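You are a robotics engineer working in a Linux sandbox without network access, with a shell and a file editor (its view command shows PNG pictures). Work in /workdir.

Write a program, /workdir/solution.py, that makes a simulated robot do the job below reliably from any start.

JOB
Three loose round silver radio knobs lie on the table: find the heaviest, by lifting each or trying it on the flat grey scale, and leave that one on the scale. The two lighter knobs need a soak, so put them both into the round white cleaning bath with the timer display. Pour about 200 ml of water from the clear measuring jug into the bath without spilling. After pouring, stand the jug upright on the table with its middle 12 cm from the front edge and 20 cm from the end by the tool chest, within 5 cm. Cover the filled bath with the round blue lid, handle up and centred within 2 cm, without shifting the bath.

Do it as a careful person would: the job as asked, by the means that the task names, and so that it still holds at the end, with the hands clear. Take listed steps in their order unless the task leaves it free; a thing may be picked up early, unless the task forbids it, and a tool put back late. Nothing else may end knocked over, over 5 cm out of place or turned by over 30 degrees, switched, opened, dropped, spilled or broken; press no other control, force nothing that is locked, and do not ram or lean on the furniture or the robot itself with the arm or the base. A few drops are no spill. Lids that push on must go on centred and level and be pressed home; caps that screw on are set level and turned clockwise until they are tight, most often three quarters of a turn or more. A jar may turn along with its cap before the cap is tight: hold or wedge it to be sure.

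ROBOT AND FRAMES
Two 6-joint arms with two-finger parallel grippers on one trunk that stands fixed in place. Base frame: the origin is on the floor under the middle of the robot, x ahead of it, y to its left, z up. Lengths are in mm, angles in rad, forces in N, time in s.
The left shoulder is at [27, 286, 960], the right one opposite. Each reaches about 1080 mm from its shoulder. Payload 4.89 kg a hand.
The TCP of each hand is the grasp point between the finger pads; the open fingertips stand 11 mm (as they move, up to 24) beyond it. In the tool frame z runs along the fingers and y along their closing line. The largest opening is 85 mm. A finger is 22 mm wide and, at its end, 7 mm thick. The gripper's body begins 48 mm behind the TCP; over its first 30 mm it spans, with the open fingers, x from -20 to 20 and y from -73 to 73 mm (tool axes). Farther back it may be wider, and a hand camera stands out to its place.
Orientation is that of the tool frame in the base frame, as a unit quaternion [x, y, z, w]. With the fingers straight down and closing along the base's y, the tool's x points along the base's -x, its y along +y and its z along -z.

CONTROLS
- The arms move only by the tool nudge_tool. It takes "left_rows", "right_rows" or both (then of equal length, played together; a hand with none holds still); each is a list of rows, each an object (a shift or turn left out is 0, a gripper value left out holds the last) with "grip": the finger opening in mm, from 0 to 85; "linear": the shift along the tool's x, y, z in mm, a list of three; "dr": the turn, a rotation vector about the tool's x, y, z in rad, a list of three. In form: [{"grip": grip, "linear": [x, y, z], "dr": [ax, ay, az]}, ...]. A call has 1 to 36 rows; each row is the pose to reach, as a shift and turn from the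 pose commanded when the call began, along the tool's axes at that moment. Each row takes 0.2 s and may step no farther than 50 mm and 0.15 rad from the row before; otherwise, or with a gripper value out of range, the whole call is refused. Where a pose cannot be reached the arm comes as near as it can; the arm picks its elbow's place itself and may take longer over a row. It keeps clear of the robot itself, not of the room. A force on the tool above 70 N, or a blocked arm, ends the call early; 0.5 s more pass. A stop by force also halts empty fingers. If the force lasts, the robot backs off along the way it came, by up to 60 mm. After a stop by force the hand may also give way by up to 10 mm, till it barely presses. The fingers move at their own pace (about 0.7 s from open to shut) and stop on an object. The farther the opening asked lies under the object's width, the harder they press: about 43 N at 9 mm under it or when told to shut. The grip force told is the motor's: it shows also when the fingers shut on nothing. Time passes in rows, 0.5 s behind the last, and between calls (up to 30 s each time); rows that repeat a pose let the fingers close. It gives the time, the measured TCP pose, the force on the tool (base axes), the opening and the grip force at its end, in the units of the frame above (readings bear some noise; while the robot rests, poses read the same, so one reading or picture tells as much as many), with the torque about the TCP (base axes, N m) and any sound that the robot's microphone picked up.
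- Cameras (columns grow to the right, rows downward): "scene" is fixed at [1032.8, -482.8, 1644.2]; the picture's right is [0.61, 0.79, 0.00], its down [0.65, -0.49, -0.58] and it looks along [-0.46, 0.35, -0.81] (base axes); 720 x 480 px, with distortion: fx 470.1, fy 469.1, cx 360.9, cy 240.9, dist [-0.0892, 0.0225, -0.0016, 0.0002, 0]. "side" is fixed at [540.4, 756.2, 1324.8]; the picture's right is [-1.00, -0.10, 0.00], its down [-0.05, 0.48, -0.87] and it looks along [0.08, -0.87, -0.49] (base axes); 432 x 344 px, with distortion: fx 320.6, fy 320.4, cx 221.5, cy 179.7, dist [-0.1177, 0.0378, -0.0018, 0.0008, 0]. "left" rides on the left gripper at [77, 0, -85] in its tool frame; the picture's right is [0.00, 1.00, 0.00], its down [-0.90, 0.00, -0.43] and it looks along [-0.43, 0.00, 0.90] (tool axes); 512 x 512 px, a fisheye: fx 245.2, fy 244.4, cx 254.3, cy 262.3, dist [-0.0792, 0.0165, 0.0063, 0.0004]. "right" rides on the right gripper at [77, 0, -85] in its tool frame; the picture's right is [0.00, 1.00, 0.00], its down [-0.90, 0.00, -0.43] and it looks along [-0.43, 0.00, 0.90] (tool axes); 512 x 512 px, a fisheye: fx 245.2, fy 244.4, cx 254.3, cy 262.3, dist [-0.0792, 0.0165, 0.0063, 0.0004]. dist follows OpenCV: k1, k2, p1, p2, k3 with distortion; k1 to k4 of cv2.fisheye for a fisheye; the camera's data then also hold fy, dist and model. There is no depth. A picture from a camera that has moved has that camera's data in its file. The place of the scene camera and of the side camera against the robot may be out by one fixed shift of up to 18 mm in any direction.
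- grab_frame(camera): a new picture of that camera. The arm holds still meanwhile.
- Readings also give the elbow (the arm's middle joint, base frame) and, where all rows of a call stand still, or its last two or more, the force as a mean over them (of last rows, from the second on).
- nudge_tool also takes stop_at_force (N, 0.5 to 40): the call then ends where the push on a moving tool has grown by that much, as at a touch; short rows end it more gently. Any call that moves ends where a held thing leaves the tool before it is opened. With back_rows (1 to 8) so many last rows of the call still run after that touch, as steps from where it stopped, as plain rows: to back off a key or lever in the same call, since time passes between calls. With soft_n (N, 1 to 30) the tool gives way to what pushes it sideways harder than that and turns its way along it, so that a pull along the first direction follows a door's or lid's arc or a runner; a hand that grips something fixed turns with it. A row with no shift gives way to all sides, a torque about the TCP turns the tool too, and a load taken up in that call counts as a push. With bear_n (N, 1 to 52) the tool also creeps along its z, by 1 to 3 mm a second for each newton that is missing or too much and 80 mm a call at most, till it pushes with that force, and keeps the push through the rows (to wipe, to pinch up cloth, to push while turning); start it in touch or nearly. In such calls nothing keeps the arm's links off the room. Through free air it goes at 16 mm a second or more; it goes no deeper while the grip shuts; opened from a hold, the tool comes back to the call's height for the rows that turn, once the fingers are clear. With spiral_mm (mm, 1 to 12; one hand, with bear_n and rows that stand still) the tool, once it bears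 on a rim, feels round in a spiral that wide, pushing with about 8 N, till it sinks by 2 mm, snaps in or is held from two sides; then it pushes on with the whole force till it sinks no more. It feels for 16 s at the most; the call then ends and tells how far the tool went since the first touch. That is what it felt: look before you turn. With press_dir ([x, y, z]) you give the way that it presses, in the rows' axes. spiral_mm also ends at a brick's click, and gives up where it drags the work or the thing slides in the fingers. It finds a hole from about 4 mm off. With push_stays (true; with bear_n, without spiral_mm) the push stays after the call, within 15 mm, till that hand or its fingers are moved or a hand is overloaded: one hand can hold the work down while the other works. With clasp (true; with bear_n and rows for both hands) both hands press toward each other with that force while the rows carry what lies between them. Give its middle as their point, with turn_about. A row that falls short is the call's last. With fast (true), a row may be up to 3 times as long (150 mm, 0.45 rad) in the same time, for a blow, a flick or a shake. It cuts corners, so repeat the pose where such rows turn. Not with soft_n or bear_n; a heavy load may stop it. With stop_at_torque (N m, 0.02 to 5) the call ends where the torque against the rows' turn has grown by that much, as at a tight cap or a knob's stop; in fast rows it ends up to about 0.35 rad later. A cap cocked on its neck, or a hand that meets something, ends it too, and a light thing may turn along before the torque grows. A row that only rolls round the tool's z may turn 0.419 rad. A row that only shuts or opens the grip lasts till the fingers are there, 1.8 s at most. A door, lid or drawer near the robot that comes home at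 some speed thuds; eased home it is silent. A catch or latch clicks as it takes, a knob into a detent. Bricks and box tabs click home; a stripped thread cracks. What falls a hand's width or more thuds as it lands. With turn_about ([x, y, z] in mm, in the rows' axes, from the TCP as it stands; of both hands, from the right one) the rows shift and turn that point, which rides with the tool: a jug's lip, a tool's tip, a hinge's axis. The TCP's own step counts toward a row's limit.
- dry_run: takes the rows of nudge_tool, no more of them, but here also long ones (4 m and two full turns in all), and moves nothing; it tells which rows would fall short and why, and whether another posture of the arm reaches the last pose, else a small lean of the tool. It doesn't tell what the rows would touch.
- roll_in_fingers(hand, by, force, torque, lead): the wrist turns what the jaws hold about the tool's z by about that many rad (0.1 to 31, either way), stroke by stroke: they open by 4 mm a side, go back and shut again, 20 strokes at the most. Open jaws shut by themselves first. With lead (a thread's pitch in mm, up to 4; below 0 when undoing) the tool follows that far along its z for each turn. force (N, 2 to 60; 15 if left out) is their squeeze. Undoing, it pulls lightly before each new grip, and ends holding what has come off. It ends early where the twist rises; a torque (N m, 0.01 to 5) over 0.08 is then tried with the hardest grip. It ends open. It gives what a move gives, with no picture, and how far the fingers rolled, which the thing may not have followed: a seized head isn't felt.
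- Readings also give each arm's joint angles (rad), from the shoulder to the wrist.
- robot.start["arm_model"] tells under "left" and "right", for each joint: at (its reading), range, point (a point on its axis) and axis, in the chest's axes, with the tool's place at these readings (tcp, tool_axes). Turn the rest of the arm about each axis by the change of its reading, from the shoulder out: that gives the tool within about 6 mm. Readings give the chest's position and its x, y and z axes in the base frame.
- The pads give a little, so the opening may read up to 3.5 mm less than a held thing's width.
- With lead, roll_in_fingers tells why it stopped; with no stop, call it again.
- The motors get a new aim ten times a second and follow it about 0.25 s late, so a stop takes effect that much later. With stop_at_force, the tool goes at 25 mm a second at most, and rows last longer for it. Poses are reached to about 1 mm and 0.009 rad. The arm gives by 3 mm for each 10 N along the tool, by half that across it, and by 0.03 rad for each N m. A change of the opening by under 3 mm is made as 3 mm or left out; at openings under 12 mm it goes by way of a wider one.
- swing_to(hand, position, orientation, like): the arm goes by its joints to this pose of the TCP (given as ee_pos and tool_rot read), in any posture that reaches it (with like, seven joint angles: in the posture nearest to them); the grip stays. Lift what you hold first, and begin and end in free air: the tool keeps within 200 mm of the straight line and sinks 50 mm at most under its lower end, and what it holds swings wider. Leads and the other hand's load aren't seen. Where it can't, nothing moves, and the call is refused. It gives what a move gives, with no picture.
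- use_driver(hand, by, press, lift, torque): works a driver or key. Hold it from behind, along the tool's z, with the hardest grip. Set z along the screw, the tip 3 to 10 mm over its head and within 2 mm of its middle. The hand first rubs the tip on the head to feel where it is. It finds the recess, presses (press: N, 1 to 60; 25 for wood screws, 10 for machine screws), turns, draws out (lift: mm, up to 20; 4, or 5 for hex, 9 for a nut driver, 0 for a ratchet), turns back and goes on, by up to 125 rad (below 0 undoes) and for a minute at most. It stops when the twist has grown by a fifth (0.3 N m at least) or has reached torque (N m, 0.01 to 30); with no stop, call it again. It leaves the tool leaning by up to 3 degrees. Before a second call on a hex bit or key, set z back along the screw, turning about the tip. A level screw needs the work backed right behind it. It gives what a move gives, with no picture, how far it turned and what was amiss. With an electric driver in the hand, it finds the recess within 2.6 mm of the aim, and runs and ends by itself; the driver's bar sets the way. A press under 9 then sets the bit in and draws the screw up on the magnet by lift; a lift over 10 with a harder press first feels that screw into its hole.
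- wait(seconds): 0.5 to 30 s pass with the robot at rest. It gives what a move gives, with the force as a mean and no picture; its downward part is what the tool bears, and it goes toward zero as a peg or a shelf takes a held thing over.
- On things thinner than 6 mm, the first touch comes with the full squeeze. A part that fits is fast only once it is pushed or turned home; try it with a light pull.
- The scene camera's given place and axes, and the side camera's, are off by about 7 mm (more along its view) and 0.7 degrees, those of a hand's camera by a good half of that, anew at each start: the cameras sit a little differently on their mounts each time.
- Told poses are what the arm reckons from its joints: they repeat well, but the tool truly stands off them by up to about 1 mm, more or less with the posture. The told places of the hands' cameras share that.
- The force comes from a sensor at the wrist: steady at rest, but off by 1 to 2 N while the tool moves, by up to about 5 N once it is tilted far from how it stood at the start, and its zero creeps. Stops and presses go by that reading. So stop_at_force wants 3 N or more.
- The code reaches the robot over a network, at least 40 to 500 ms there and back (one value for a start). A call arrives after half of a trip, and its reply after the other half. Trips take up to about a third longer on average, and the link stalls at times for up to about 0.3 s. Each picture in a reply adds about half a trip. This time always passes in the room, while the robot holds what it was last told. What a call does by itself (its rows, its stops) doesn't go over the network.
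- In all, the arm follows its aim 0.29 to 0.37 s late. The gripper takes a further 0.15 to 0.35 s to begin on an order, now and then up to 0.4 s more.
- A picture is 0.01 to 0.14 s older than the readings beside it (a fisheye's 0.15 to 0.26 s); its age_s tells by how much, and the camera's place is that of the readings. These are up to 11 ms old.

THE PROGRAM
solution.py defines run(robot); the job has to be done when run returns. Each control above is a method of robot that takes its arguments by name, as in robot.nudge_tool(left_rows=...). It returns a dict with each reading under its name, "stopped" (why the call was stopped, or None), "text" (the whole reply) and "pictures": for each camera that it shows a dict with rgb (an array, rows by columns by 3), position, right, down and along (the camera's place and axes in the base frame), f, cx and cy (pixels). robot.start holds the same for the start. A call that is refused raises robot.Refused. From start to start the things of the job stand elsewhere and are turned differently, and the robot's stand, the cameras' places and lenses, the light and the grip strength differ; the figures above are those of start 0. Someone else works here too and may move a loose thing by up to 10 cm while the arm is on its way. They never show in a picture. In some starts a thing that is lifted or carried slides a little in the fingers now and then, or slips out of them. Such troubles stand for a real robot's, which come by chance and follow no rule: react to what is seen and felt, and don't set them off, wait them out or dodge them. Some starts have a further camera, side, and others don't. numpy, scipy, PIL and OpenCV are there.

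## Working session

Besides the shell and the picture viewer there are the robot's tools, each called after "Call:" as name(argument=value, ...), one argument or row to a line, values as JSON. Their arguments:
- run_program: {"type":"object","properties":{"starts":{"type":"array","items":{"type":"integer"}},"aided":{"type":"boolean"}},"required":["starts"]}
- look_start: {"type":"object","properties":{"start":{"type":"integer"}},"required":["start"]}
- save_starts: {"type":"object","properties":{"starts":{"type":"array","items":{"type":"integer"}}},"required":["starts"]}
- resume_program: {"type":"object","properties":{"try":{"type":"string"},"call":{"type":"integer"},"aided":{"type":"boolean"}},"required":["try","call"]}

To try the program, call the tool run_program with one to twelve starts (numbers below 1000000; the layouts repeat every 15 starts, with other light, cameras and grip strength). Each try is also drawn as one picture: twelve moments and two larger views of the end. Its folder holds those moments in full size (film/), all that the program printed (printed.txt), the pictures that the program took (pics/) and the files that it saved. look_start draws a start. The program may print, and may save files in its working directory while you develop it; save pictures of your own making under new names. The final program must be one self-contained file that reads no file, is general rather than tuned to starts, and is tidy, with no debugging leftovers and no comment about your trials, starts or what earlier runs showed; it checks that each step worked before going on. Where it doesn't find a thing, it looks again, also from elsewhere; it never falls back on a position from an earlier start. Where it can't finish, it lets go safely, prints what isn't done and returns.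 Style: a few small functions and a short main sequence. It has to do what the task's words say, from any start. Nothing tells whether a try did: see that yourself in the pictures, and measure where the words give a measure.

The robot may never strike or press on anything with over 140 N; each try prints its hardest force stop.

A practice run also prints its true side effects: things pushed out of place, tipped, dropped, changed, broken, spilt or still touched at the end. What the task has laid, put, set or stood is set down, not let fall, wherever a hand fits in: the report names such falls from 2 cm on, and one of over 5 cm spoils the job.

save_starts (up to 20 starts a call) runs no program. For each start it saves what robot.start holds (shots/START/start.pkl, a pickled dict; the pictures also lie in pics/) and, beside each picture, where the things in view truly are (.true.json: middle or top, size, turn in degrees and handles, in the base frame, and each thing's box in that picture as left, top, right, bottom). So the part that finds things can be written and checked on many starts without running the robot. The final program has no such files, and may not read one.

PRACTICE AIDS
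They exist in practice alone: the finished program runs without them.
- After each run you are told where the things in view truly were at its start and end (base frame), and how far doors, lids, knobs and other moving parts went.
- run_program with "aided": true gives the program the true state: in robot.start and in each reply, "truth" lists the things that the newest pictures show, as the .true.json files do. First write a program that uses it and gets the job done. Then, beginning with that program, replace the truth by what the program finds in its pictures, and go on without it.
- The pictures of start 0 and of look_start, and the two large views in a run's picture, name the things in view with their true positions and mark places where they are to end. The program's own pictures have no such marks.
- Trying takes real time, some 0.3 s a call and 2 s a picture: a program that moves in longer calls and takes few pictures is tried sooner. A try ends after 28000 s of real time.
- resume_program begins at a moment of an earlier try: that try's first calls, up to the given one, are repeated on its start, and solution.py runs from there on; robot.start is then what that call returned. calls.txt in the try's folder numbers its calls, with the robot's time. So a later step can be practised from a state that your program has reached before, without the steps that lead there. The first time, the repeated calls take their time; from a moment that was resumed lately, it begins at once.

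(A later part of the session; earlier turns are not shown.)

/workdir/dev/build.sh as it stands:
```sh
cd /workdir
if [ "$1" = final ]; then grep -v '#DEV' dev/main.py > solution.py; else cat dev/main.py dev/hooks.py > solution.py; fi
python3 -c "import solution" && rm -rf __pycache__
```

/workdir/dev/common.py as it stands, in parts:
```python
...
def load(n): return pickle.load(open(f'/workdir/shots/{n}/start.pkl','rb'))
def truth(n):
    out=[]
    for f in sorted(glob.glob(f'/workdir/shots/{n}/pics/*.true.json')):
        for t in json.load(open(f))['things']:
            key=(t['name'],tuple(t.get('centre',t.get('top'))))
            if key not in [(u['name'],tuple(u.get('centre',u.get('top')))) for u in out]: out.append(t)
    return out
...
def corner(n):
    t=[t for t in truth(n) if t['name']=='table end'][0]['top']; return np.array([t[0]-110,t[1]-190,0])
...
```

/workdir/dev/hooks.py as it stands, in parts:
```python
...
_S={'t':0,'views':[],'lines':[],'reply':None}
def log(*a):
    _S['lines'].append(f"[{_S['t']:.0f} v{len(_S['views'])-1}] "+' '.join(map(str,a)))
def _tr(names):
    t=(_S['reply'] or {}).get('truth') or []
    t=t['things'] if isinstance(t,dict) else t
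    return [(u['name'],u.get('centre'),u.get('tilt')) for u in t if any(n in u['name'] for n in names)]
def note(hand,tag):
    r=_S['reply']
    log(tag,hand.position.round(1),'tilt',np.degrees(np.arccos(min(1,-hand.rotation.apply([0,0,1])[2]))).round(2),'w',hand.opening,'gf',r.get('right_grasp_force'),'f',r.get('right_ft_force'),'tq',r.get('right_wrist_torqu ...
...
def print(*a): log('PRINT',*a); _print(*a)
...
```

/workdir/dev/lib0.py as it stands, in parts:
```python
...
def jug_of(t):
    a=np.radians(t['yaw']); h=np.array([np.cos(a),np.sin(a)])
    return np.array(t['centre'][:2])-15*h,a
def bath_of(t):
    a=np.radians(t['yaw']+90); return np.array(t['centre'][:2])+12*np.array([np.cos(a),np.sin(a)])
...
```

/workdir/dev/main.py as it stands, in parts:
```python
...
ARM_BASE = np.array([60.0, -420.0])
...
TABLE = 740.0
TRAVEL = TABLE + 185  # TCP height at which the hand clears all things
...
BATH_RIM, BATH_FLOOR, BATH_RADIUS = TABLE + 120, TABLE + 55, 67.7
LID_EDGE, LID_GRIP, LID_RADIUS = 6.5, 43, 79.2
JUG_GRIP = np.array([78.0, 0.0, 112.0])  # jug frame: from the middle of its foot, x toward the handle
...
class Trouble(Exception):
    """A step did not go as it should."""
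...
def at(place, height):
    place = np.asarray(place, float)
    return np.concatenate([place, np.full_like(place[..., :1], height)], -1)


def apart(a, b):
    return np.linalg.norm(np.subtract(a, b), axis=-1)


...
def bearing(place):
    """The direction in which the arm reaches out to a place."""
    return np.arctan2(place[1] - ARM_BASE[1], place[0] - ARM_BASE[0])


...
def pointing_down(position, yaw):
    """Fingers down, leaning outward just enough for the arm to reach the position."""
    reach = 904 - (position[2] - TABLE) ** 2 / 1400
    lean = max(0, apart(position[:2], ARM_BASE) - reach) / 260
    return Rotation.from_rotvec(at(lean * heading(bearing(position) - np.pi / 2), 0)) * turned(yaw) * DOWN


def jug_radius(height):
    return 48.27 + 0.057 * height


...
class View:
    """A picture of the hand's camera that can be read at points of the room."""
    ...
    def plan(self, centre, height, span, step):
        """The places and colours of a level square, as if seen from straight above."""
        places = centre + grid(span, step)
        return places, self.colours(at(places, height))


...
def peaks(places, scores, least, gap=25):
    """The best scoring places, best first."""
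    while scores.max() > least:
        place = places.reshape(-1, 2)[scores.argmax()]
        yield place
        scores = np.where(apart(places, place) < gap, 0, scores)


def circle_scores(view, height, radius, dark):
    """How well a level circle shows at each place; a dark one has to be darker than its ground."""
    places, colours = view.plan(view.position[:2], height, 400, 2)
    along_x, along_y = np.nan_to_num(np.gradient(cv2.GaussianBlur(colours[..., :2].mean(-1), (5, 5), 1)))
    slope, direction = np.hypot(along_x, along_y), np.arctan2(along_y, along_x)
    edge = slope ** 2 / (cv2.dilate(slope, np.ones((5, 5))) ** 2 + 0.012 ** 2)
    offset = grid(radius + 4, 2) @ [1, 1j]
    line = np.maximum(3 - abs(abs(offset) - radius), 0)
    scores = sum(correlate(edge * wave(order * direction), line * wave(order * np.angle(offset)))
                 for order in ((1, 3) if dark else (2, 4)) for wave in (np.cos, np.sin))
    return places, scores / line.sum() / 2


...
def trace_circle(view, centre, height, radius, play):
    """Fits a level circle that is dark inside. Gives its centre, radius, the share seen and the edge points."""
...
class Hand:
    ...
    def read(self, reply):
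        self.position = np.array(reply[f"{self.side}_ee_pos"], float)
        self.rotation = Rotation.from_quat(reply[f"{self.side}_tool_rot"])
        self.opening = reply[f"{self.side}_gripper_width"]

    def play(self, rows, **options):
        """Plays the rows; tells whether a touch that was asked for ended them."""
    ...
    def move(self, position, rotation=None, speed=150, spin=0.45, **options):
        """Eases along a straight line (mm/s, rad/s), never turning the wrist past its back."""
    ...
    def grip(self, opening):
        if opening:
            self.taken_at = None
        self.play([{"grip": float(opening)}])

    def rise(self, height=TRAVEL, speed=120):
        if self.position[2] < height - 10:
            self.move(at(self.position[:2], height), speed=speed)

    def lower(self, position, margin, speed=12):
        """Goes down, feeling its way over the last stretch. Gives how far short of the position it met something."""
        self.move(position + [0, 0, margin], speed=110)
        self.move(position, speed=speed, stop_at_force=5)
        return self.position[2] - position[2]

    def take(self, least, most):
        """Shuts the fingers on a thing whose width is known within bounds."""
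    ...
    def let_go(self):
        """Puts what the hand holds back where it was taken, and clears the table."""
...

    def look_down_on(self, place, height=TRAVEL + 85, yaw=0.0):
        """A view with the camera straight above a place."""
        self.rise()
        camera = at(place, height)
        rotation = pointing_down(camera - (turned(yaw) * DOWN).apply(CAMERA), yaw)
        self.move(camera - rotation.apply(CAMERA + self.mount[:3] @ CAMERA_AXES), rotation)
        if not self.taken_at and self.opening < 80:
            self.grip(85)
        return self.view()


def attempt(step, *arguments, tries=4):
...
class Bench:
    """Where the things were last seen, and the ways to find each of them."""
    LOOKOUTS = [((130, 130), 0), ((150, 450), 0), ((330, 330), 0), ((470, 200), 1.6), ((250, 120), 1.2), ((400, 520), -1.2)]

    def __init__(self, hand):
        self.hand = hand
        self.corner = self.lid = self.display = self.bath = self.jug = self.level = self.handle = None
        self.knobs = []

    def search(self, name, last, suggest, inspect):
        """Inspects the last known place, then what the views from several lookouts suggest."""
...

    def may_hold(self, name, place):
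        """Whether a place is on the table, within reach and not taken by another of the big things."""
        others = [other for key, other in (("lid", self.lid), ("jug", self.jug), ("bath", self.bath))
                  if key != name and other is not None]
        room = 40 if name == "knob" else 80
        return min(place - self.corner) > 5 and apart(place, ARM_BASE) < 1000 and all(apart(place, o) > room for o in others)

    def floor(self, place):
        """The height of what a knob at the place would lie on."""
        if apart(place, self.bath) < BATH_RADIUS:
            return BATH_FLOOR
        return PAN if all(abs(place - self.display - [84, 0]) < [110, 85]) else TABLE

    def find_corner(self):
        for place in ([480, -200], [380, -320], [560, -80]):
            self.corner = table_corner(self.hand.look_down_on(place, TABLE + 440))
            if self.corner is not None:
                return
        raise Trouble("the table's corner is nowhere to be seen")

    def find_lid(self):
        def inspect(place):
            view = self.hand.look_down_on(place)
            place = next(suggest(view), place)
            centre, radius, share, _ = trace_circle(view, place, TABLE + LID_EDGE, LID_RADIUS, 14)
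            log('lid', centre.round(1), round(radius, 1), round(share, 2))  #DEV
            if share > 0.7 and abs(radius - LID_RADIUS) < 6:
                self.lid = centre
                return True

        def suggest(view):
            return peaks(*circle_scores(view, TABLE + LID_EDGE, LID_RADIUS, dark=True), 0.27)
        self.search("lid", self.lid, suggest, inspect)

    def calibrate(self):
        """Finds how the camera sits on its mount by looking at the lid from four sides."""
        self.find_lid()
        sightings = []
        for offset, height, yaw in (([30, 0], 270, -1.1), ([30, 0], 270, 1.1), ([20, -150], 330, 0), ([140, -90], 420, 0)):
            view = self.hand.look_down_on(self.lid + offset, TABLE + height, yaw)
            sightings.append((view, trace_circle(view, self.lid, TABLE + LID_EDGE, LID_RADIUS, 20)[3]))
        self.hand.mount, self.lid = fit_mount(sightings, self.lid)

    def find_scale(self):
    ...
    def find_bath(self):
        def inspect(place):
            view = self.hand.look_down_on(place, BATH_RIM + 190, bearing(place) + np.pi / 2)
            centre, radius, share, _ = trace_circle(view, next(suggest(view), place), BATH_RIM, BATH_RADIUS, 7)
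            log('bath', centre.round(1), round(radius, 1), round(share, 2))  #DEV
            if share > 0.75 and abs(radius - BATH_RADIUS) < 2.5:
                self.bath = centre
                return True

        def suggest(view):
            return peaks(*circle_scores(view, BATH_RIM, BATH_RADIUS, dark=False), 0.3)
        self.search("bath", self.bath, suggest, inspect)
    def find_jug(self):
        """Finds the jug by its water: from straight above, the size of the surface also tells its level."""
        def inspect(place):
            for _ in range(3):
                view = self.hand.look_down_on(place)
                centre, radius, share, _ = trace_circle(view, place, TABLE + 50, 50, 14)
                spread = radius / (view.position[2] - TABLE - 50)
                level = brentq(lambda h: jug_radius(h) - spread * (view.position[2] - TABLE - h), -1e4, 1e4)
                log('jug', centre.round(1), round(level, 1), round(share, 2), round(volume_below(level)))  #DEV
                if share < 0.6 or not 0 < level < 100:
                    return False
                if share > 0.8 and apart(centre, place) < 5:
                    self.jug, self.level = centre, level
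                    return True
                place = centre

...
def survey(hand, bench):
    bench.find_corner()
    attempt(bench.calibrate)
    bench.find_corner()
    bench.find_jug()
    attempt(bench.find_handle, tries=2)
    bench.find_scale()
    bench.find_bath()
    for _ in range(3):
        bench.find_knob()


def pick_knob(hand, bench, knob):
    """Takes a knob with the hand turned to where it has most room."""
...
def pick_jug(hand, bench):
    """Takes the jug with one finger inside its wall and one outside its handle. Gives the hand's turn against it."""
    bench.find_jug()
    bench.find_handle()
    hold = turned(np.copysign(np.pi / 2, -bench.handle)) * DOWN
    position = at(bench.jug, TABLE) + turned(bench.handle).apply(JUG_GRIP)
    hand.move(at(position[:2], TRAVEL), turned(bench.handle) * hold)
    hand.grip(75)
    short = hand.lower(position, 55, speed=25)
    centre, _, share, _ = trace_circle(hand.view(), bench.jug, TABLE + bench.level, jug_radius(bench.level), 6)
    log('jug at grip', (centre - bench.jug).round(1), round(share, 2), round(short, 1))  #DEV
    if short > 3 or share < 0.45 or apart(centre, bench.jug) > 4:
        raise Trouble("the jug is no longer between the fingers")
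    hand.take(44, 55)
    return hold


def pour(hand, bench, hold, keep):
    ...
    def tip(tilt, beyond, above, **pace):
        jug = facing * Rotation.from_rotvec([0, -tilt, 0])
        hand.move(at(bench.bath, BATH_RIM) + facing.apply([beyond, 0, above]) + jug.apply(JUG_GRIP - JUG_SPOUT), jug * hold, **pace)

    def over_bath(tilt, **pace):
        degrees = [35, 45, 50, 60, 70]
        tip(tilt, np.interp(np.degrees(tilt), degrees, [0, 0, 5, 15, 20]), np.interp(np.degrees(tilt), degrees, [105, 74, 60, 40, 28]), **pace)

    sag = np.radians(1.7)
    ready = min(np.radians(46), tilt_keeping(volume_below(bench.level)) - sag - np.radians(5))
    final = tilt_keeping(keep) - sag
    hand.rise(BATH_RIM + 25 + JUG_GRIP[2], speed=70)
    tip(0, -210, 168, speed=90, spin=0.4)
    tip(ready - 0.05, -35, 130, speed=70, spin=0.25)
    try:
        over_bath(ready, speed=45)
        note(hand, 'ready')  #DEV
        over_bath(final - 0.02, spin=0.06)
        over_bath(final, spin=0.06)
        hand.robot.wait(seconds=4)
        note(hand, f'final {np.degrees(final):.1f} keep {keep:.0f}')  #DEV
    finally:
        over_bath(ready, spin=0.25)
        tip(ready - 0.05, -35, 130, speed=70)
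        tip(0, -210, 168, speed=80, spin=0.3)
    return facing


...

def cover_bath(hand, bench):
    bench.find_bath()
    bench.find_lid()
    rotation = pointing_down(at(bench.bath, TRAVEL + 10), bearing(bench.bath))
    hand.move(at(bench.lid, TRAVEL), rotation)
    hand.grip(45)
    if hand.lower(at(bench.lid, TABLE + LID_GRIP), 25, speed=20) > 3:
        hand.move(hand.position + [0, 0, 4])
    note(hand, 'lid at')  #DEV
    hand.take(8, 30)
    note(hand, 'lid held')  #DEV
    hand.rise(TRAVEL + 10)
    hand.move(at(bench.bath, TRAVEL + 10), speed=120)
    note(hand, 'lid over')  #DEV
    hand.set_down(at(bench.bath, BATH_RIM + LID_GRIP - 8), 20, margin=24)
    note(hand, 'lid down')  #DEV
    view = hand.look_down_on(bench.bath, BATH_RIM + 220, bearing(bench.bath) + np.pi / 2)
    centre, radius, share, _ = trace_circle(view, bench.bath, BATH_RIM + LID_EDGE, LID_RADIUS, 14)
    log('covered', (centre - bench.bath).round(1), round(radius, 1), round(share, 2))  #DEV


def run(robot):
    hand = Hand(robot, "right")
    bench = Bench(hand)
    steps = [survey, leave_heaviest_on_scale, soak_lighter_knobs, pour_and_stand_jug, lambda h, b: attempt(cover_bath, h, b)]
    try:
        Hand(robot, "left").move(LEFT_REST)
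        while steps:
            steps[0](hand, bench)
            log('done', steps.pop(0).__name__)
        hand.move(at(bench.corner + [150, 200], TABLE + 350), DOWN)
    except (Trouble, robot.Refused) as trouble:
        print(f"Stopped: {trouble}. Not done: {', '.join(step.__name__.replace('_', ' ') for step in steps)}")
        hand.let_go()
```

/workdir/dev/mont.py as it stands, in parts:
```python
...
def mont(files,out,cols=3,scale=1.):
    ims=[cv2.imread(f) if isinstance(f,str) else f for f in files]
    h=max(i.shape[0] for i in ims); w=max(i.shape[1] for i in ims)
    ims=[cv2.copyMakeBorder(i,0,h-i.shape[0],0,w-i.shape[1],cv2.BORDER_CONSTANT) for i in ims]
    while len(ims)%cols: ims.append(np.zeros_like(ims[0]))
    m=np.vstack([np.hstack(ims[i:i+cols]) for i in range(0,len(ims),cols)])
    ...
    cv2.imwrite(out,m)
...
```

```bash
cd /workdir; cut -c1-200 runs/007_start1/log.txt; for n in 5 13; do echo; cut -c1-260 runs/007_start$n/log.txt | sed 's/the force on the tool changed by as much as was asked//'; done
```

```text
[8 v1] suggest lid (130, 130) [[129.0, 400.0]]
[11 v2] lid [499.5  30.7] 81.8 0.95
[27 v6] mount [-0.9 -0.8  8.6] [-0.17  0.37 -0.16] 0.46
[32 v8] suggest jug (130, 130) [[250.0, 96.0], [288.0, 470.0], [458.0, 178.0]]
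[35 v9] jug [ 627.1 -267.3] 23.0 0.44 151
[39 v10] jug [663.   91.5] 28.9 0.42 197
[43 v11] jug [ 824.8 -186.4] 13.9 0.42 81
[47 v12] suggest jug (250, 120) [[254.0, 100.0]]
[52 v13] jug [ 629.  -266.9] 23.3 0.47 153
[55 v14] suggest jug (330, 330) [[263.0, 123.0], [303.0, 647.0], [305.0, 497.0], [415.0, 395.0]]
[58 v15] jug [ 634.7 -260.4] 32.0 0.47 221
[63 v15] PRINT Stopped: the hand fell short of [767. 299. 960.]. Not done: survey, leave heaviest on scale, soak lighter knobs, pour and stand jug, <lambda>
[63 v15] end

[12 v1] suggest lid (250, 120) [[112.0, 385.0]]
[16 v2] lid [425.8 -26.5] 81.2 0.93
[32 v6] mount [-1.8  1.6  8.1] [0.08 0.09 0.23] 0.51
[38 v8] suggest jug (250, 120) [[114.0, 82.0], [254.0, 98.0], [302.0, 468.0]]
[43 v9] jug [ 429.  -335.6] 53.0 0.98 391
[44 v10] jug [ 428.7 -335.7] 53.0 0.97 390
[48 v13] handle -169 7.2 3.4
[51 v14] suggest scale (130, 130) []
[55 v15] suggest scale (250, 120) [[431.0, 417.0]]
[59 v16] scale None
[61 v17] suggest scale (330, 330) []
[66 v18] suggest scale (470, 200) [[390.0, 364.0]]
[71 v19] scale None
[74 v20] suggest scale (150, 450) [[40.0, 586.0]]
[77 v21] scale (array([360.18757061, 170.44520949]), 0)
[80 v22] suggest bath (150, 450) []
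[84 v23] suggest bath (400, 520) []
[88 v24] suggest bath (330, 330) [[469.0, 100.0]]
[93 v25] bath [ 789.6 -317.3] 67.9 0.98
[95 v26] suggest knob (470, 200) [[205.0, 215.0], [319.0, 248.0], [248.0, 366.0]]
[100 v27] knob [ 524.  -199.7] [0.76 0.23]
[104 v28] suggest knob (250, 120) [[318.0, 247.0]]
[108 v29] knob [ 638.6 -167.2] [0.79 0.25]
[113 v30] suggest knob (470, 200) [[248.0, 366.0]]
[118 v31] knob [566.4 -48.3] [-0.08  0.77]
[118 v31] done survey
[121 v32] knob [ 524.4 -198.9] [0.79]
[146 v34] PRINT The 29 mm knob weighs 14 g
[166 v35] knob [ 638.2 -167.2] [0.81]
[189 v37] PRINT The 29 mm knob weighs 14 g
[208 v38] knob [566.2 -47.8] [0.77]
[230 v40] PRINT The 41 mm knob weighs 30 g
[230 v40] done leave_heaviest_on_scale
[239 v41] bath [ 789.6 -317.4] 67.8 1.0
[244 v42] knob [ 525.3 -196.5] [0.77]
[274 v43] bath [ 789.7 -317.4] 67.8 0.98
[279 v44] knob [ 637.5 -164. ] [0.8]
[300 v44] done soak_lighter_knobs
[306 v45] jug [ 429.1 -335.7] 52.9 1.0 390
[310 v46] lid [430.9 -29.4] 79.3 0.93
[315 v47] bath [ 789.6 -317.3] 67.8 1.0
[320 v48] jug [ 428.6 -335.6] 52.8 0.96 389
[324 v51] handle -169 7.1 3.3
[335 v52] jug at grip [ 0.2 -0.3] 0.57 -0.1
[357 v52] ready [ 915.9 -311.9 1016.3] tilt 45.78 w 48.8 gf 24.3 f [-2.2, 0.3, -4.7] tq [-0.04, -0.22, 0.01] [('water jug', [904.0, -312.0, 944.0], 48)]
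[370 v52] final 63.4 keep 190 [ 900.2 -312.4 1014.2] tilt 63.69 w 48.8 gf 23.6 f [-1.7, -0.5, -4.0] tq [0.03, -0.12, 0.13] [('water jug', [911.0, -312.0, 942.0], 65)]
[387 v52] STOP stopped in row 12 (right hand): ; the [517.3, -212.3, 854.9] [-0.9, 0.7, -1.9]
[396 v53] jug [ 444.1 -214.5] 29.4 0.97 201
[396 v53] PRINT 189 ml poured
[396 v53] done pour_and_stand_jug
[401 v54] bath [ 789.6 -317.3] 67.9 1.0
[406 v55] lid [431.1 -29.3] 79.2 0.89
[414 v55] lid at [431.8 -29.3 783.1] tilt 0.11 w 45.1 gf 0.0 f [-0.6, 0.2, 1.2] tq [-0.02, -0.08, 0.03] [('bath lid', [430.0, -30.0, 756.0], 0)]
[416 v55] lid held [431.8 -29.3 783.2] tilt 0.11 w 25.6 gf 24.9 f [-0.6, 0.5, 1.5] tq [-0.05, -0.1, 0.03] [('bath lid', [430.0, -29.0, 756.0], 0)]
[424 v55] lid over [ 790.  -317.7  935. ] tilt 0.11 w 25.6 gf 24.8 f [-0.9, 1.3, -0.6] tq [-0.16, -0.1, 0.03] [('bath lid', [788.0, -318.0, 908.0], 0)]
[428 v55] STOP stopped in row 11 (right hand): ; the [789.8, -317.2, 901.1] [-0.2, 0.6, 1.6]
[429 v55] lid down [ 789.8 -317.2  901.1] tilt 0.16 w 45.1 gf 0.1 f [-0.2, 0.7, 0.9] tq [-0.07, -0.01, 0.04] [('bath lid', [788.0, -317.0, 874.0], 2)]
[436 v56] covered [-2.4  1.2] 78.2 0.82
[436 v56] done <lambda>
[441 v56] end

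[8 v1] suggest lid (130, 130) [[109.0, 380.0]]
[10 v2] lid [488.5  20.7] 77.8 0.92
[26 v6] mount [-3.1 -2.9 -7. ] [-0.24 -0.47 -0.49] 0.45
[31 v8] suggest jug (130, 130) [[71.0, 118.0], [251.0, 98.0], [291.0, 470.0]]
[33 v9] jug [ 436.9 -250.6] 49.2 0.99 360
[37 v12] handle -12 7.9 3.7
[40 v13] suggest scale (130, 130) [[351.0, 129.0]]
[42 v14] scale None
[46 v15] suggest scale (250, 120) [[437.0, 373.0]]
[51 v16] scale None
[53 v17] suggest scale (330, 330) []
[56 v18] suggest scale (150, 450) [[40.0, 589.0]]
[58 v19] scale (array([410.1809912 , 220.71710905]), 0)
[61 v20] suggest bath (150, 450) []
[65 v21] suggest bath (400, 520) []
[69 v22] suggest bath (330, 330) [[441.0, 150.0], [397.0, 212.0]]
[74 v23] bath [ 812.  -219.6] 68.0 1.0
[76 v24] suggest knob (470, 200) [[197.0, 256.0], [325.0, 303.0]]
[81 v25] knob [ 566.2 -110.2] [0.82 0.23]
[84 v26] suggest knob (330, 330) [[324.0, 304.0], [303.0, 418.0]]
[86 v27] knob [694.  -64.3] [0.86 0.15]
[88 v28] suggest knob (330, 330) [[304.0, 418.0]]
[90 v29] knob [673.5  50.5] [-0.07  0.79]
[90 v29] done survey
[93 v30] knob [ 566.2 -109.6] [0.83]
[115 v32] PRINT The 29 mm knob weighs 14 g
[133 v33] knob [694.5 -64.5] [0.85]
[157 v35] PRINT The 29 mm knob weighs 14 g
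[176 v36] knob [673.5  51.1] [0.79]
[198 v38] PRINT The 41 mm knob weighs 30 g
[198 v38] done leave_heaviest_on_scale
[206 v39] bath [ 812.2 -219.8] 68.1 0.97
[212 v40] knob [ 565.9 -107. ] [0.81]
[241 v41] bath [ 812.  -219.9] 68.0 1.0
[246 v42] knob [693.9 -62. ] [0.84]
[260 v42] PRINT carry_knob: the fingers shut to 0 mm; trying again
[265 v44] suggest knob (330, 330) [[256.0, 376.0], [481.0, 124.0]]
[267 v45] knob [624.7   7.6] [0.85]
[288 v45] done soak_lighter_knobs
[295 v46] jug [ 437.  -250.6] 49.2 0.98 359
[298 v47] lid [481.5  21. ] 79.3 0.92
[303 v48] bath [ 811.9 -219.6] 68.0 1.0
[309 v49] jug [ 437.2 -250.5] 49.2 0.99 359
[313 v52] handle -12 7.7 3.8
[323 v53] jug at grip [ 0.2 -0. ] 0.57 -0.5
[340 v53] ready [ 937.1 -199.7 1016.3] tilt 46.2 w 48.5 gf 35.7 f [0.7, 0.6, -5.4] tq [-0.06, 0.0, -0.01] [('water jug', [931.0, -201.0, 939.0], 50)]
[353 v53] final 65.1 keep 159 [ 917.8 -202.6 1015.5] tilt 65.46 w 48.5 gf 35.6 f [0.8, 0.2, -4.1] tq [-0.01, -0.05, 0.02] [('water jug', [938.0, -200.0, 941.0], 69)]
[368 v53] STOP stopped in row 8 (right hand): ; the  [566.8, -155.5, 866.5] [-0.4, -0.1, -2.3]
[378 v54] jug [ 495.5 -167. ] 23.5 0.99 155
[380 v55] jug [ 496.2 -166.8] 23.2 0.97 153
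[380 v55] PRINT 207 ml poured
[380 v55] done pour_and_stand_jug
[385 v56] bath [ 812. -220.] 68.1 0.97
[390 v57] lid [481.4  21. ] 79.3 0.9
[398 v57] lid at [481.8  21.2 783. ] tilt 0.26 w 45.2 gf 0.1 f [-0.3, -0.6, 1.0] tq [0.09, -0.04, 0.01] [('bath lid', [480.0, 20.0, 756.0], 0)]
[400 v57] lid held [481.8  21.1 783.1] tilt 0.16 w 24.8 gf 40.3 f [-0.4, -0.9, 1.3] tq [0.11, -0.05, -0.01] [('bath lid', [480.0, 21.0, 756.0], 0)]
[406 v57] lid over [ 812.5 -220.3  933.1] tilt 0.16 w 25.2 gf 39.5 f [0.1, -0.2, -0.2] tq [0.01, 0.03, 0.0] [('bath lid', [811.0, -221.0, 907.0], 5)]
[410 v57] STOP stopped in row 11 (right hand): ; the [811.8, -220.0, 902.8] [-0.3, -0.9, 0.9]
[412 v57] lid down [ 811.7 -220.   902.8] tilt 0.62 w 45.6 gf 0.0 f [-0.6, -0.7, 0.5] tq [0.1, -0.07, 0.0] [('bath lid', [810.0, -220.0, 871.0], 0)]
[419 v58] covered [-1.3  0.3] 77.5 0.88
[419 v58] done <lambda>
[424 v58] end
```

View /workdir/runs/007_start5/film.png

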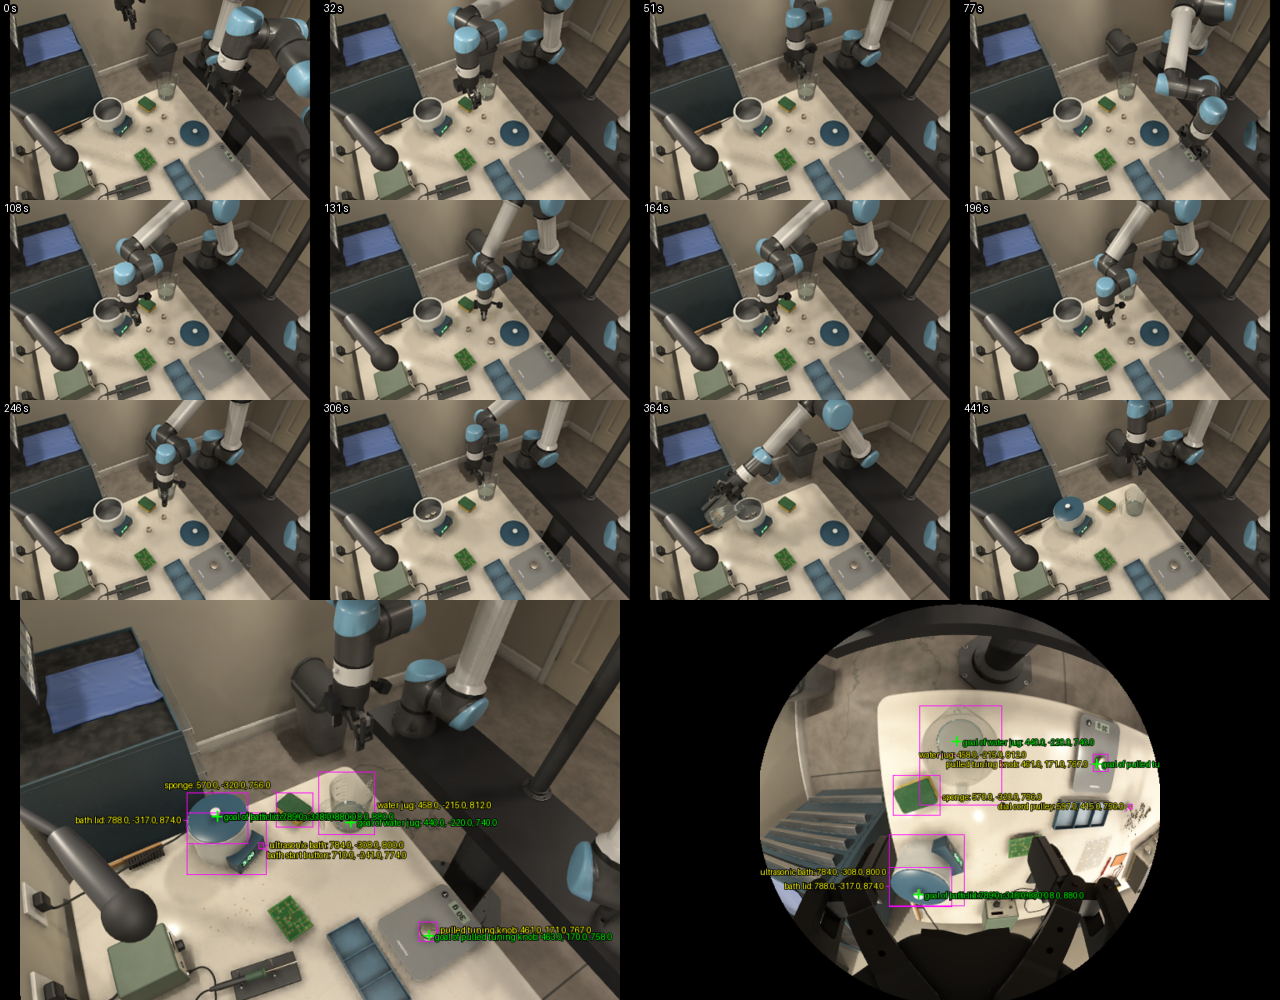

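```bash
cd /workdir && cat > dev/off.py <<'E'
import sys,pickle,glob; sys.path.insert(0,'/workdir/dev')
import main; from main import *
main.log=lambda *a:None
from common import truth,corner,logs,load; from lib0 import jug_of,bath_of; from mont import mont
np.set_printoptions(precision=2,suppress=True,linewidth=200)
def views(run,final=True):
    V=pickle.load(open(glob.glob(f'/workdir/runs/{run}/views.pkl')[0],'rb'))
    return [View(v[0],v[1],V[-1][2] if final else v[2]) for v in V]
def show(v,c,z,span,step):
    pl,col=v.plan(np.array(c,float),z,span,step); return np.nan_to_num(np.exp(col)-10,nan=0).clip(0,255).astype('u1')[:,:,::-1].copy()
def raw(v): return v.picture['rgb'][:,:,::-1].copy()
def fmt(c,s): return f'({c[0]:.1f},{c[1]:.1f}) {s:.2f}'
def best(pl,sc):
    i=np.unravel_index(sc.argmax(),sc.shape); return pl[i],sc[i]
def tj(n): return jug_of([t for t in truth(n%15) if 'jug' in t['name']][0])
def tb(n): return bath_of([t for t in truth(n%15) if 'ultra' in t['name']][0])
def tc(n): return corner(n%15)[:2]
E
cat > dev/u1.py <<'E'
from off import *
print([(tj(n)[0]-tc(n)).round().tolist()+[round(np.degrees(tj(n)[1]))] for n in range(15)])
ims=[]
for n in (1,5,13):
    V=views(f'007_start{n}')
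    for i in (0,1,8):
        ims.append(show(V[i],tj(n)[0]+[40,40],795,150,1))
        pl,c=V[i].plan(tj(n)[0]+[40,40],795,150,1); g=np.nan_to_num(c@[-1,1,0]); g-=np.median(g)
        ims.append(cv2.cvtColor((128+cv2.GaussianBlur(g,(5,5),1.5)*800).clip(0,255).astype('u1'),cv2.COLOR_GRAY2BGR))
mont(ims,'dev/m.png',6,1)
E
python3 dev/u1.py
```

```text
[[98.0, 106.0, -87], [54.0, 141.0, 14], [111.0, 118.0, 106], [43.0, 163.0, -88], [73.0, 85.0, 86], [109.0, 83.0, -169], [90.0, 130.0, -90], [80.0, 120.0, 0], [90.0, 130.0, -90], [53.0, 91.0, -89], [47.0, 90.0, 93], [90.0, 130.0, -90], [69.0, 138.0, 74], [65.0, 119.0, -12], [90.0, 130.0, -90]]
```

View /workdir/dev/m.png

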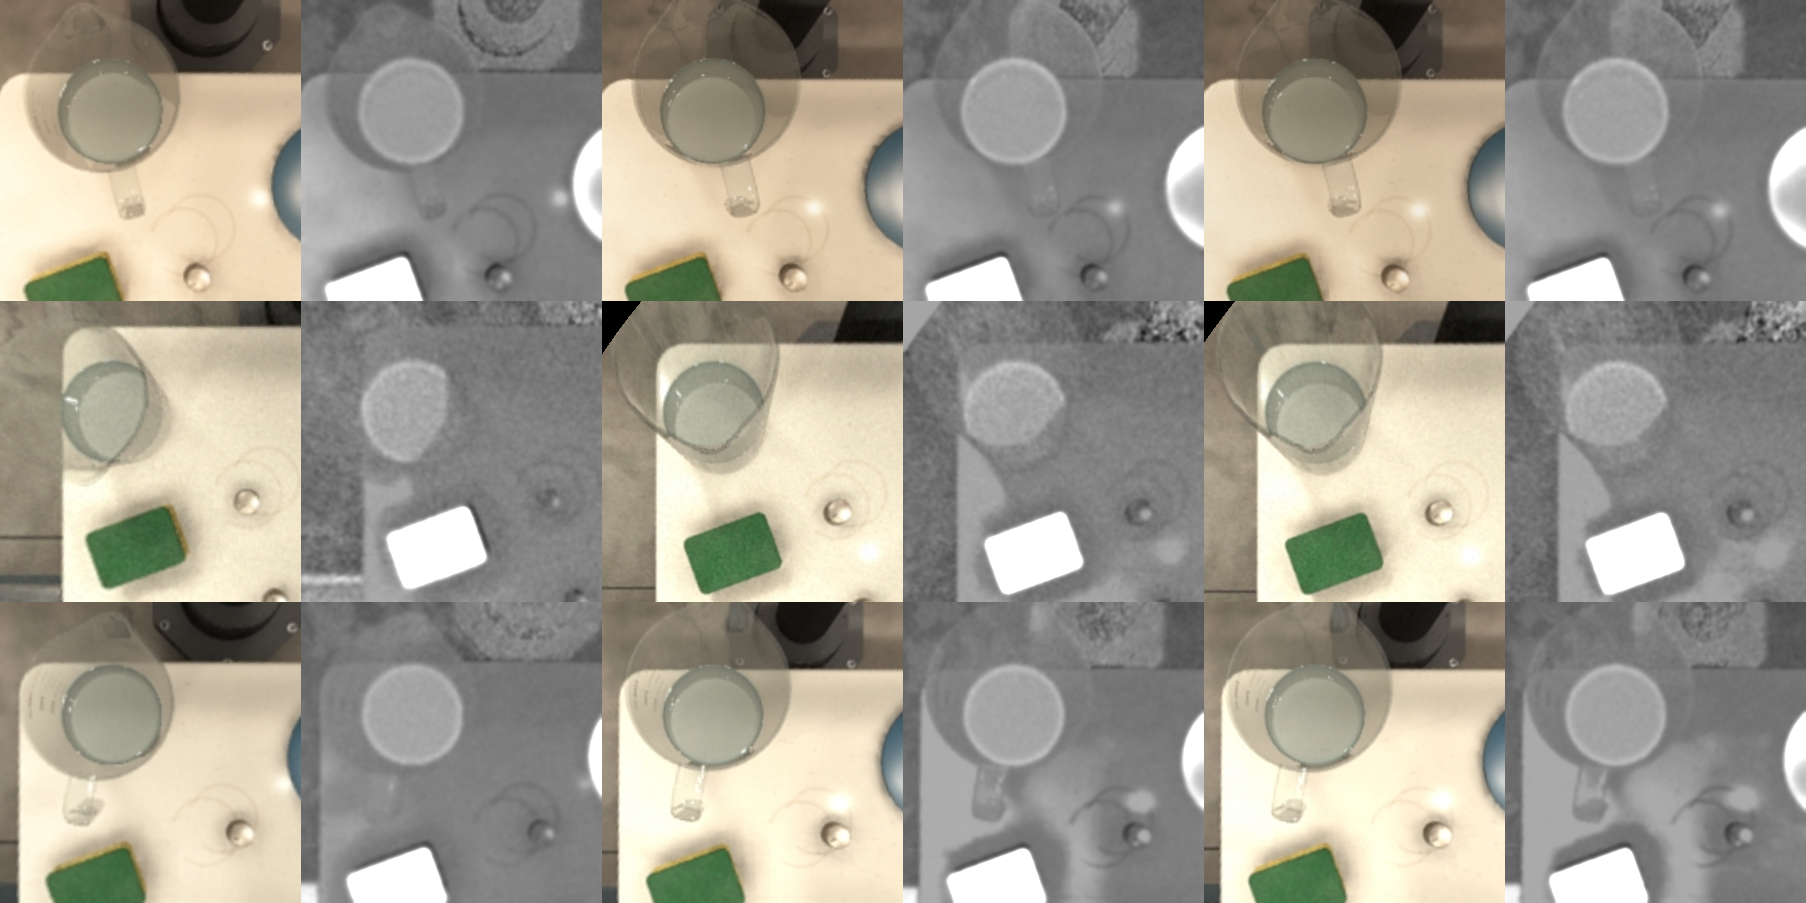

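```bash
cd /workdir && python3 - <<'E'
s=open('dev/main.py').read()
def rep(a,b,n=1):
    global s
    assert s.count(a)>=1,a
    s=s.replace(a,b)
def between(a,b,new):
    global s
    i=s.index(a); j=s.index(b,i); s=s[:i]+new+s[j:]
rep('''def circle_scores(view, height, radius, dark):
    """How well a level circle shows at each place; a dark one has to be darker than its ground."""
    places, colours = view.plan(view.position[:2], height, 400, 2)
    along_x, along_y = np.nan_to_num(np.gradient(cv2.GaussianBlur(colours[..., :2].mean(-1), (5, 5), 1)))''',
'''def circle_scores(view, height, radius, bluish):
    """How well a level circle shows at each place: a bluish disc, or else any round edge of light and dark."""
    places, colours = view.plan(view.position[:2], height, 400, 2)
    shade = colours @ ([2, -2, 0.0] if bluish else [0.5, 0.5, 0])
    along_x, along_y = np.nan_to_num(np.gradient(cv2.GaussianBlur(shade, (5, 5), 1)))''')
rep('if dark else (2, 4)','if bluish else (2, 4)'); rep('dark=True','bluish=True'); rep('dark=False','bluish=False')
rep('''    def look_down_on(self, place, height=TRAVEL + 85, yaw=0.0):
        """A view with the camera straight above a place."""
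''','''    def look_down_on(self, place, height=TRAVEL + 85, yaw=0.0):
        """A view with the camera straight above a place; far out, the hand stays beside the camera."""
        if apart(place, ARM_BASE) > 810:
            yaw = bearing(place) + np.pi / 2
''')
rep('BATH_RIM + 190, bearing(place) + np.pi / 2)','BATH_RIM + 170)')
rep('apart(place, ARM_BASE) < 1000','apart(place, ARM_BASE) < 980')
rep('((470, 200), 1.6), ((250, 120), 1.2), ((400, 520), -1.2)]','((480, 200), 1.6), ((300, 60), 1.2), ((370, 500), -1.2)]')
rep('self.corner = self.lid = self.display','self.corner = self.lid = self.lid_floor = self.display')
between('    def find_lid(self):','    def calibrate','''    def find_lid(self):
        """Finds the lid; from straight above, its size also tells the height at which it lies."""
        def inspect(place):
            for _ in range(3):
                view = self.hand.look_down_on(place, TABLE + 290)
                maps = {floor: circle_scores(view, floor + LID_EDGE, LID_RADIUS, bluish=True) for floor in TABLE + np.arange(-16, 136, 8)}
                floor = max(maps, key=lambda floor: maps[floor][1].max())
                centre = next(peaks(*maps[floor], 0.25), None)
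                if centre is None:
                    return False
                centre, radius, share, _ = trace_circle(view, centre, floor + LID_EDGE, LID_RADIUS, 8)
                floor += (view.position[2] - floor - LID_EDGE) * (1 - LID_RADIUS / radius)
                log('lid', centre.round(1), round(floor, 1), round(share, 2), round(max(m[1].max() for m in maps.values()), 2))  #DEV
                if share > 0.5 and apart(centre, place) < 25:
                    self.lid, self.lid_floor = centre, floor
                    return True
                if not self.may_hold("lid", centre):
                    return False
                place = centre
        self.search("lid", self.lid, lambda view: peaks(*circle_scores(view, TABLE + LID_EDGE, LID_RADIUS, bluish=True), 0.2, 60), inspect)

''')
between('    def may_hold','    def floor','''    def may_hold(self, name, place):
        """Whether a place is on the table and within reach, and the thing sought there is not a part of the lid."""
        on_lid = name != "lid" and apart(place, self.lid) < 35
        return min(place - self.corner) > 5 and apart(place, ARM_BASE) < 980 and not on_lid

''')
between('    bench.find_corner()\n    bench.find_jug()','    for _ in range(3):\n        bench.find_knob','''    bench.find_bath()
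    bench.find_corner()
    bench.find_jug()
    attempt(bench.find_handle, tries=2)
    bench.find_scale()
''')
rep("    hand.take(44, 55)\n","    hand.take(44, 55)\n    hand.view(); note(hand, 'held')  #DEV\n")
rep("    tip(0, -210, 168, speed=90, spin=0.4)\n","    note(hand, 'up')  #DEV\n    tip(0, -210, 168, speed=90, spin=0.4)\n    hand.view(); note(hand, 'near')  #DEV\n")
rep("        note(hand, 'ready')","        hand.view(); note(hand, 'ready')")
rep("    return facing\n","    hand.view(); note(hand, 'back')  #DEV\n    return facing\n")
between('def cover_bath','def run','''def lay_lid(hand, bench):
    hand.let_go()
    bench.find_lid()
    rotation = pointing_down(at(bench.bath, TRAVEL + 20), bearing(bench.bath))
    hand.move(at(bench.lid, TRAVEL + 15), rotation)
    hand.grip(45)
    if hand.lower(at(bench.lid, bench.lid_floor + LID_GRIP), 25, speed=20) > 3:
        hand.move(hand.position + [0, 0, 4])
    hand.take(15, 30)
    note(hand, 'lid held')  #DEV
    aside = (bench.lid + bench.bath) / 2 - bench.jug
    try:
        hand.rise(TRAVEL + 20)
        hand.move(at(bench.jug + aside * max(1, 230 / apart(aside, 0)), TRAVEL + 20))
        hand.move(at(bench.bath, TRAVEL + 20))
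        note(hand, 'lid over')  #DEV
        hand.lower(at(bench.bath, LID_SEAT + LID_GRIP), 30)
        note(hand, 'lid touch')  #DEV
        hand.play([{}] * 3, bear_n=5, spiral_mm=5, press_dir=rotation.inv().apply([0, 0, -1]).tolist())
        note(hand, 'lid spiral'); log(_S['reply']['text'][:330], _tr(['ultra']))  #DEV
    finally:
        bench.lid = hand.position[:2]
    hand.grip(45)
    note(hand, 'lid down')  #DEV
    bench.find_lid()
    if apart(bench.lid, bench.bath) > 8 or abs(bench.lid_floor - LID_SEAT) > 8:
        raise Trouble("the lid does not sit on the bath")


def cover_bath(hand, bench):
    bench.find_bath()
    attempt(lay_lid, hand, bench)


''')
rep("lambda h, b: attempt(cover_bath, h, b)]","cover_bath]")
rep("LID_EDGE, LID_GRIP, LID_RADIUS = 6.5, 43, 79.2","LID_EDGE, LID_GRIP, LID_RADIUS, LID_SEAT = 6.5, 43, 79.2, BATH_RIM - 5")
open('dev/main.py','w').write(s)
E
cat > dev/u2.py <<'E'
from off import *
import time
def jug(view):
    maps = [circle_scores(view, TABLE + level, jug_radius(level), bluish=True) for level in range(15, 80, 9)]
    return maps[0][0], np.max([scores for _, scores in maps], 0)
def sep(pl,sc,t,r):
    d=apart(pl,t); return f'{sc[d<r].max():.2f}/{sc[d>2*r].max():.2f}'
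S=[(n,View({k:(np.array(v) if isinstance(v,list) else v) for k,v in load(n)['pictures']['right'].items()},85,np.zeros(6))) for n in range(0,20,2)]
S+=[(n,views(f'007_start{n}')[i]) for n in (1,5,13) for i in (7,8)]
t=time.time(); print([sep(*jug(v),tj(n)[0],25) for n,v in S],(time.time()-t)/len(S))
print([sep(*circle_scores(v,746.5,79.2,True),[t for t in truth(n) if t['name']=='bath lid'][0]['centre'][:2],25) for n,v in S])
V=views('007_start5'); W=views('007_start13')
for v in (V[55],V[56],W[58],V[54],V[53]):
    print([round(float(circle_scores(v,f+6.5,79.2,True)[1].max()),2) for f in 740+np.arange(-16,136,8)])
mont([raw(v) for v in (V[47],V[54],V[56],W[48],W[56],W[55])],'dev/m.png',3,1)
E
python3 dev/u2.py
```

```text
['0.58/0.23', '0.61/0.24', '0.65/0.21', '0.63/0.25', '0.39/0.24', '0.47/0.25', '0.67/0.24', '0.62/0.27', '0.69/0.23', '0.66/0.20', '0.66/0.29', '0.65/0.31', '0.42/0.25', '0.33/0.25', '0.70/0.25', '0.68/0.25'] 0.5056595951318741
['0.06/0.16', '0.59/0.15', '0.53/0.16', '0.51/0.13', '0.12/0.14', '0.48/0.17', '0.60/0.14', '0.68/0.15', '0.76/0.16', '0.50/0.16', '0.64/0.15', '0.69/0.17', '0.60/0.18', '0.41/0.14', '0.62/0.17', '0.71/0.16']
[0.36, 0.55, 0.65, 0.35, 0.25, 0.23, 0.2, 0.18, 0.16, 0.14, 0.13, 0.15, 0.17, 0.18, 0.16, 0.11, 0.12, 0.11, 0.11]
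[0.2, 0.21, 0.22, 0.21, 0.22, 0.22, 0.24, 0.23, 0.25, 0.26, 0.27, 0.29, 0.29, 0.26, 0.28, 0.33, 0.51, 0.5, 0.29]
[0.21, 0.22, 0.22, 0.23, 0.25, 0.26, 0.26, 0.25, 0.27, 0.27, 0.26, 0.25, 0.25, 0.3, 0.33, 0.39, 0.51, 0.41, 0.26]
[0.14, 0.13, 0.13, 0.14, 0.15, 0.16, 0.14, 0.14, 0.14, 0.15, 0.14, 0.17, 0.19, 0.14, 0.15, 0.21, 0.32, 0.15, 0.12]
[0.37, 0.62, 0.66, 0.35, 0.26, 0.23, 0.2, 0.2, 0.17, 0.16, 0.14, 0.15, 0.14, 0.13, 0.13, 0.14, 0.12, 0.11, 0.1]
```

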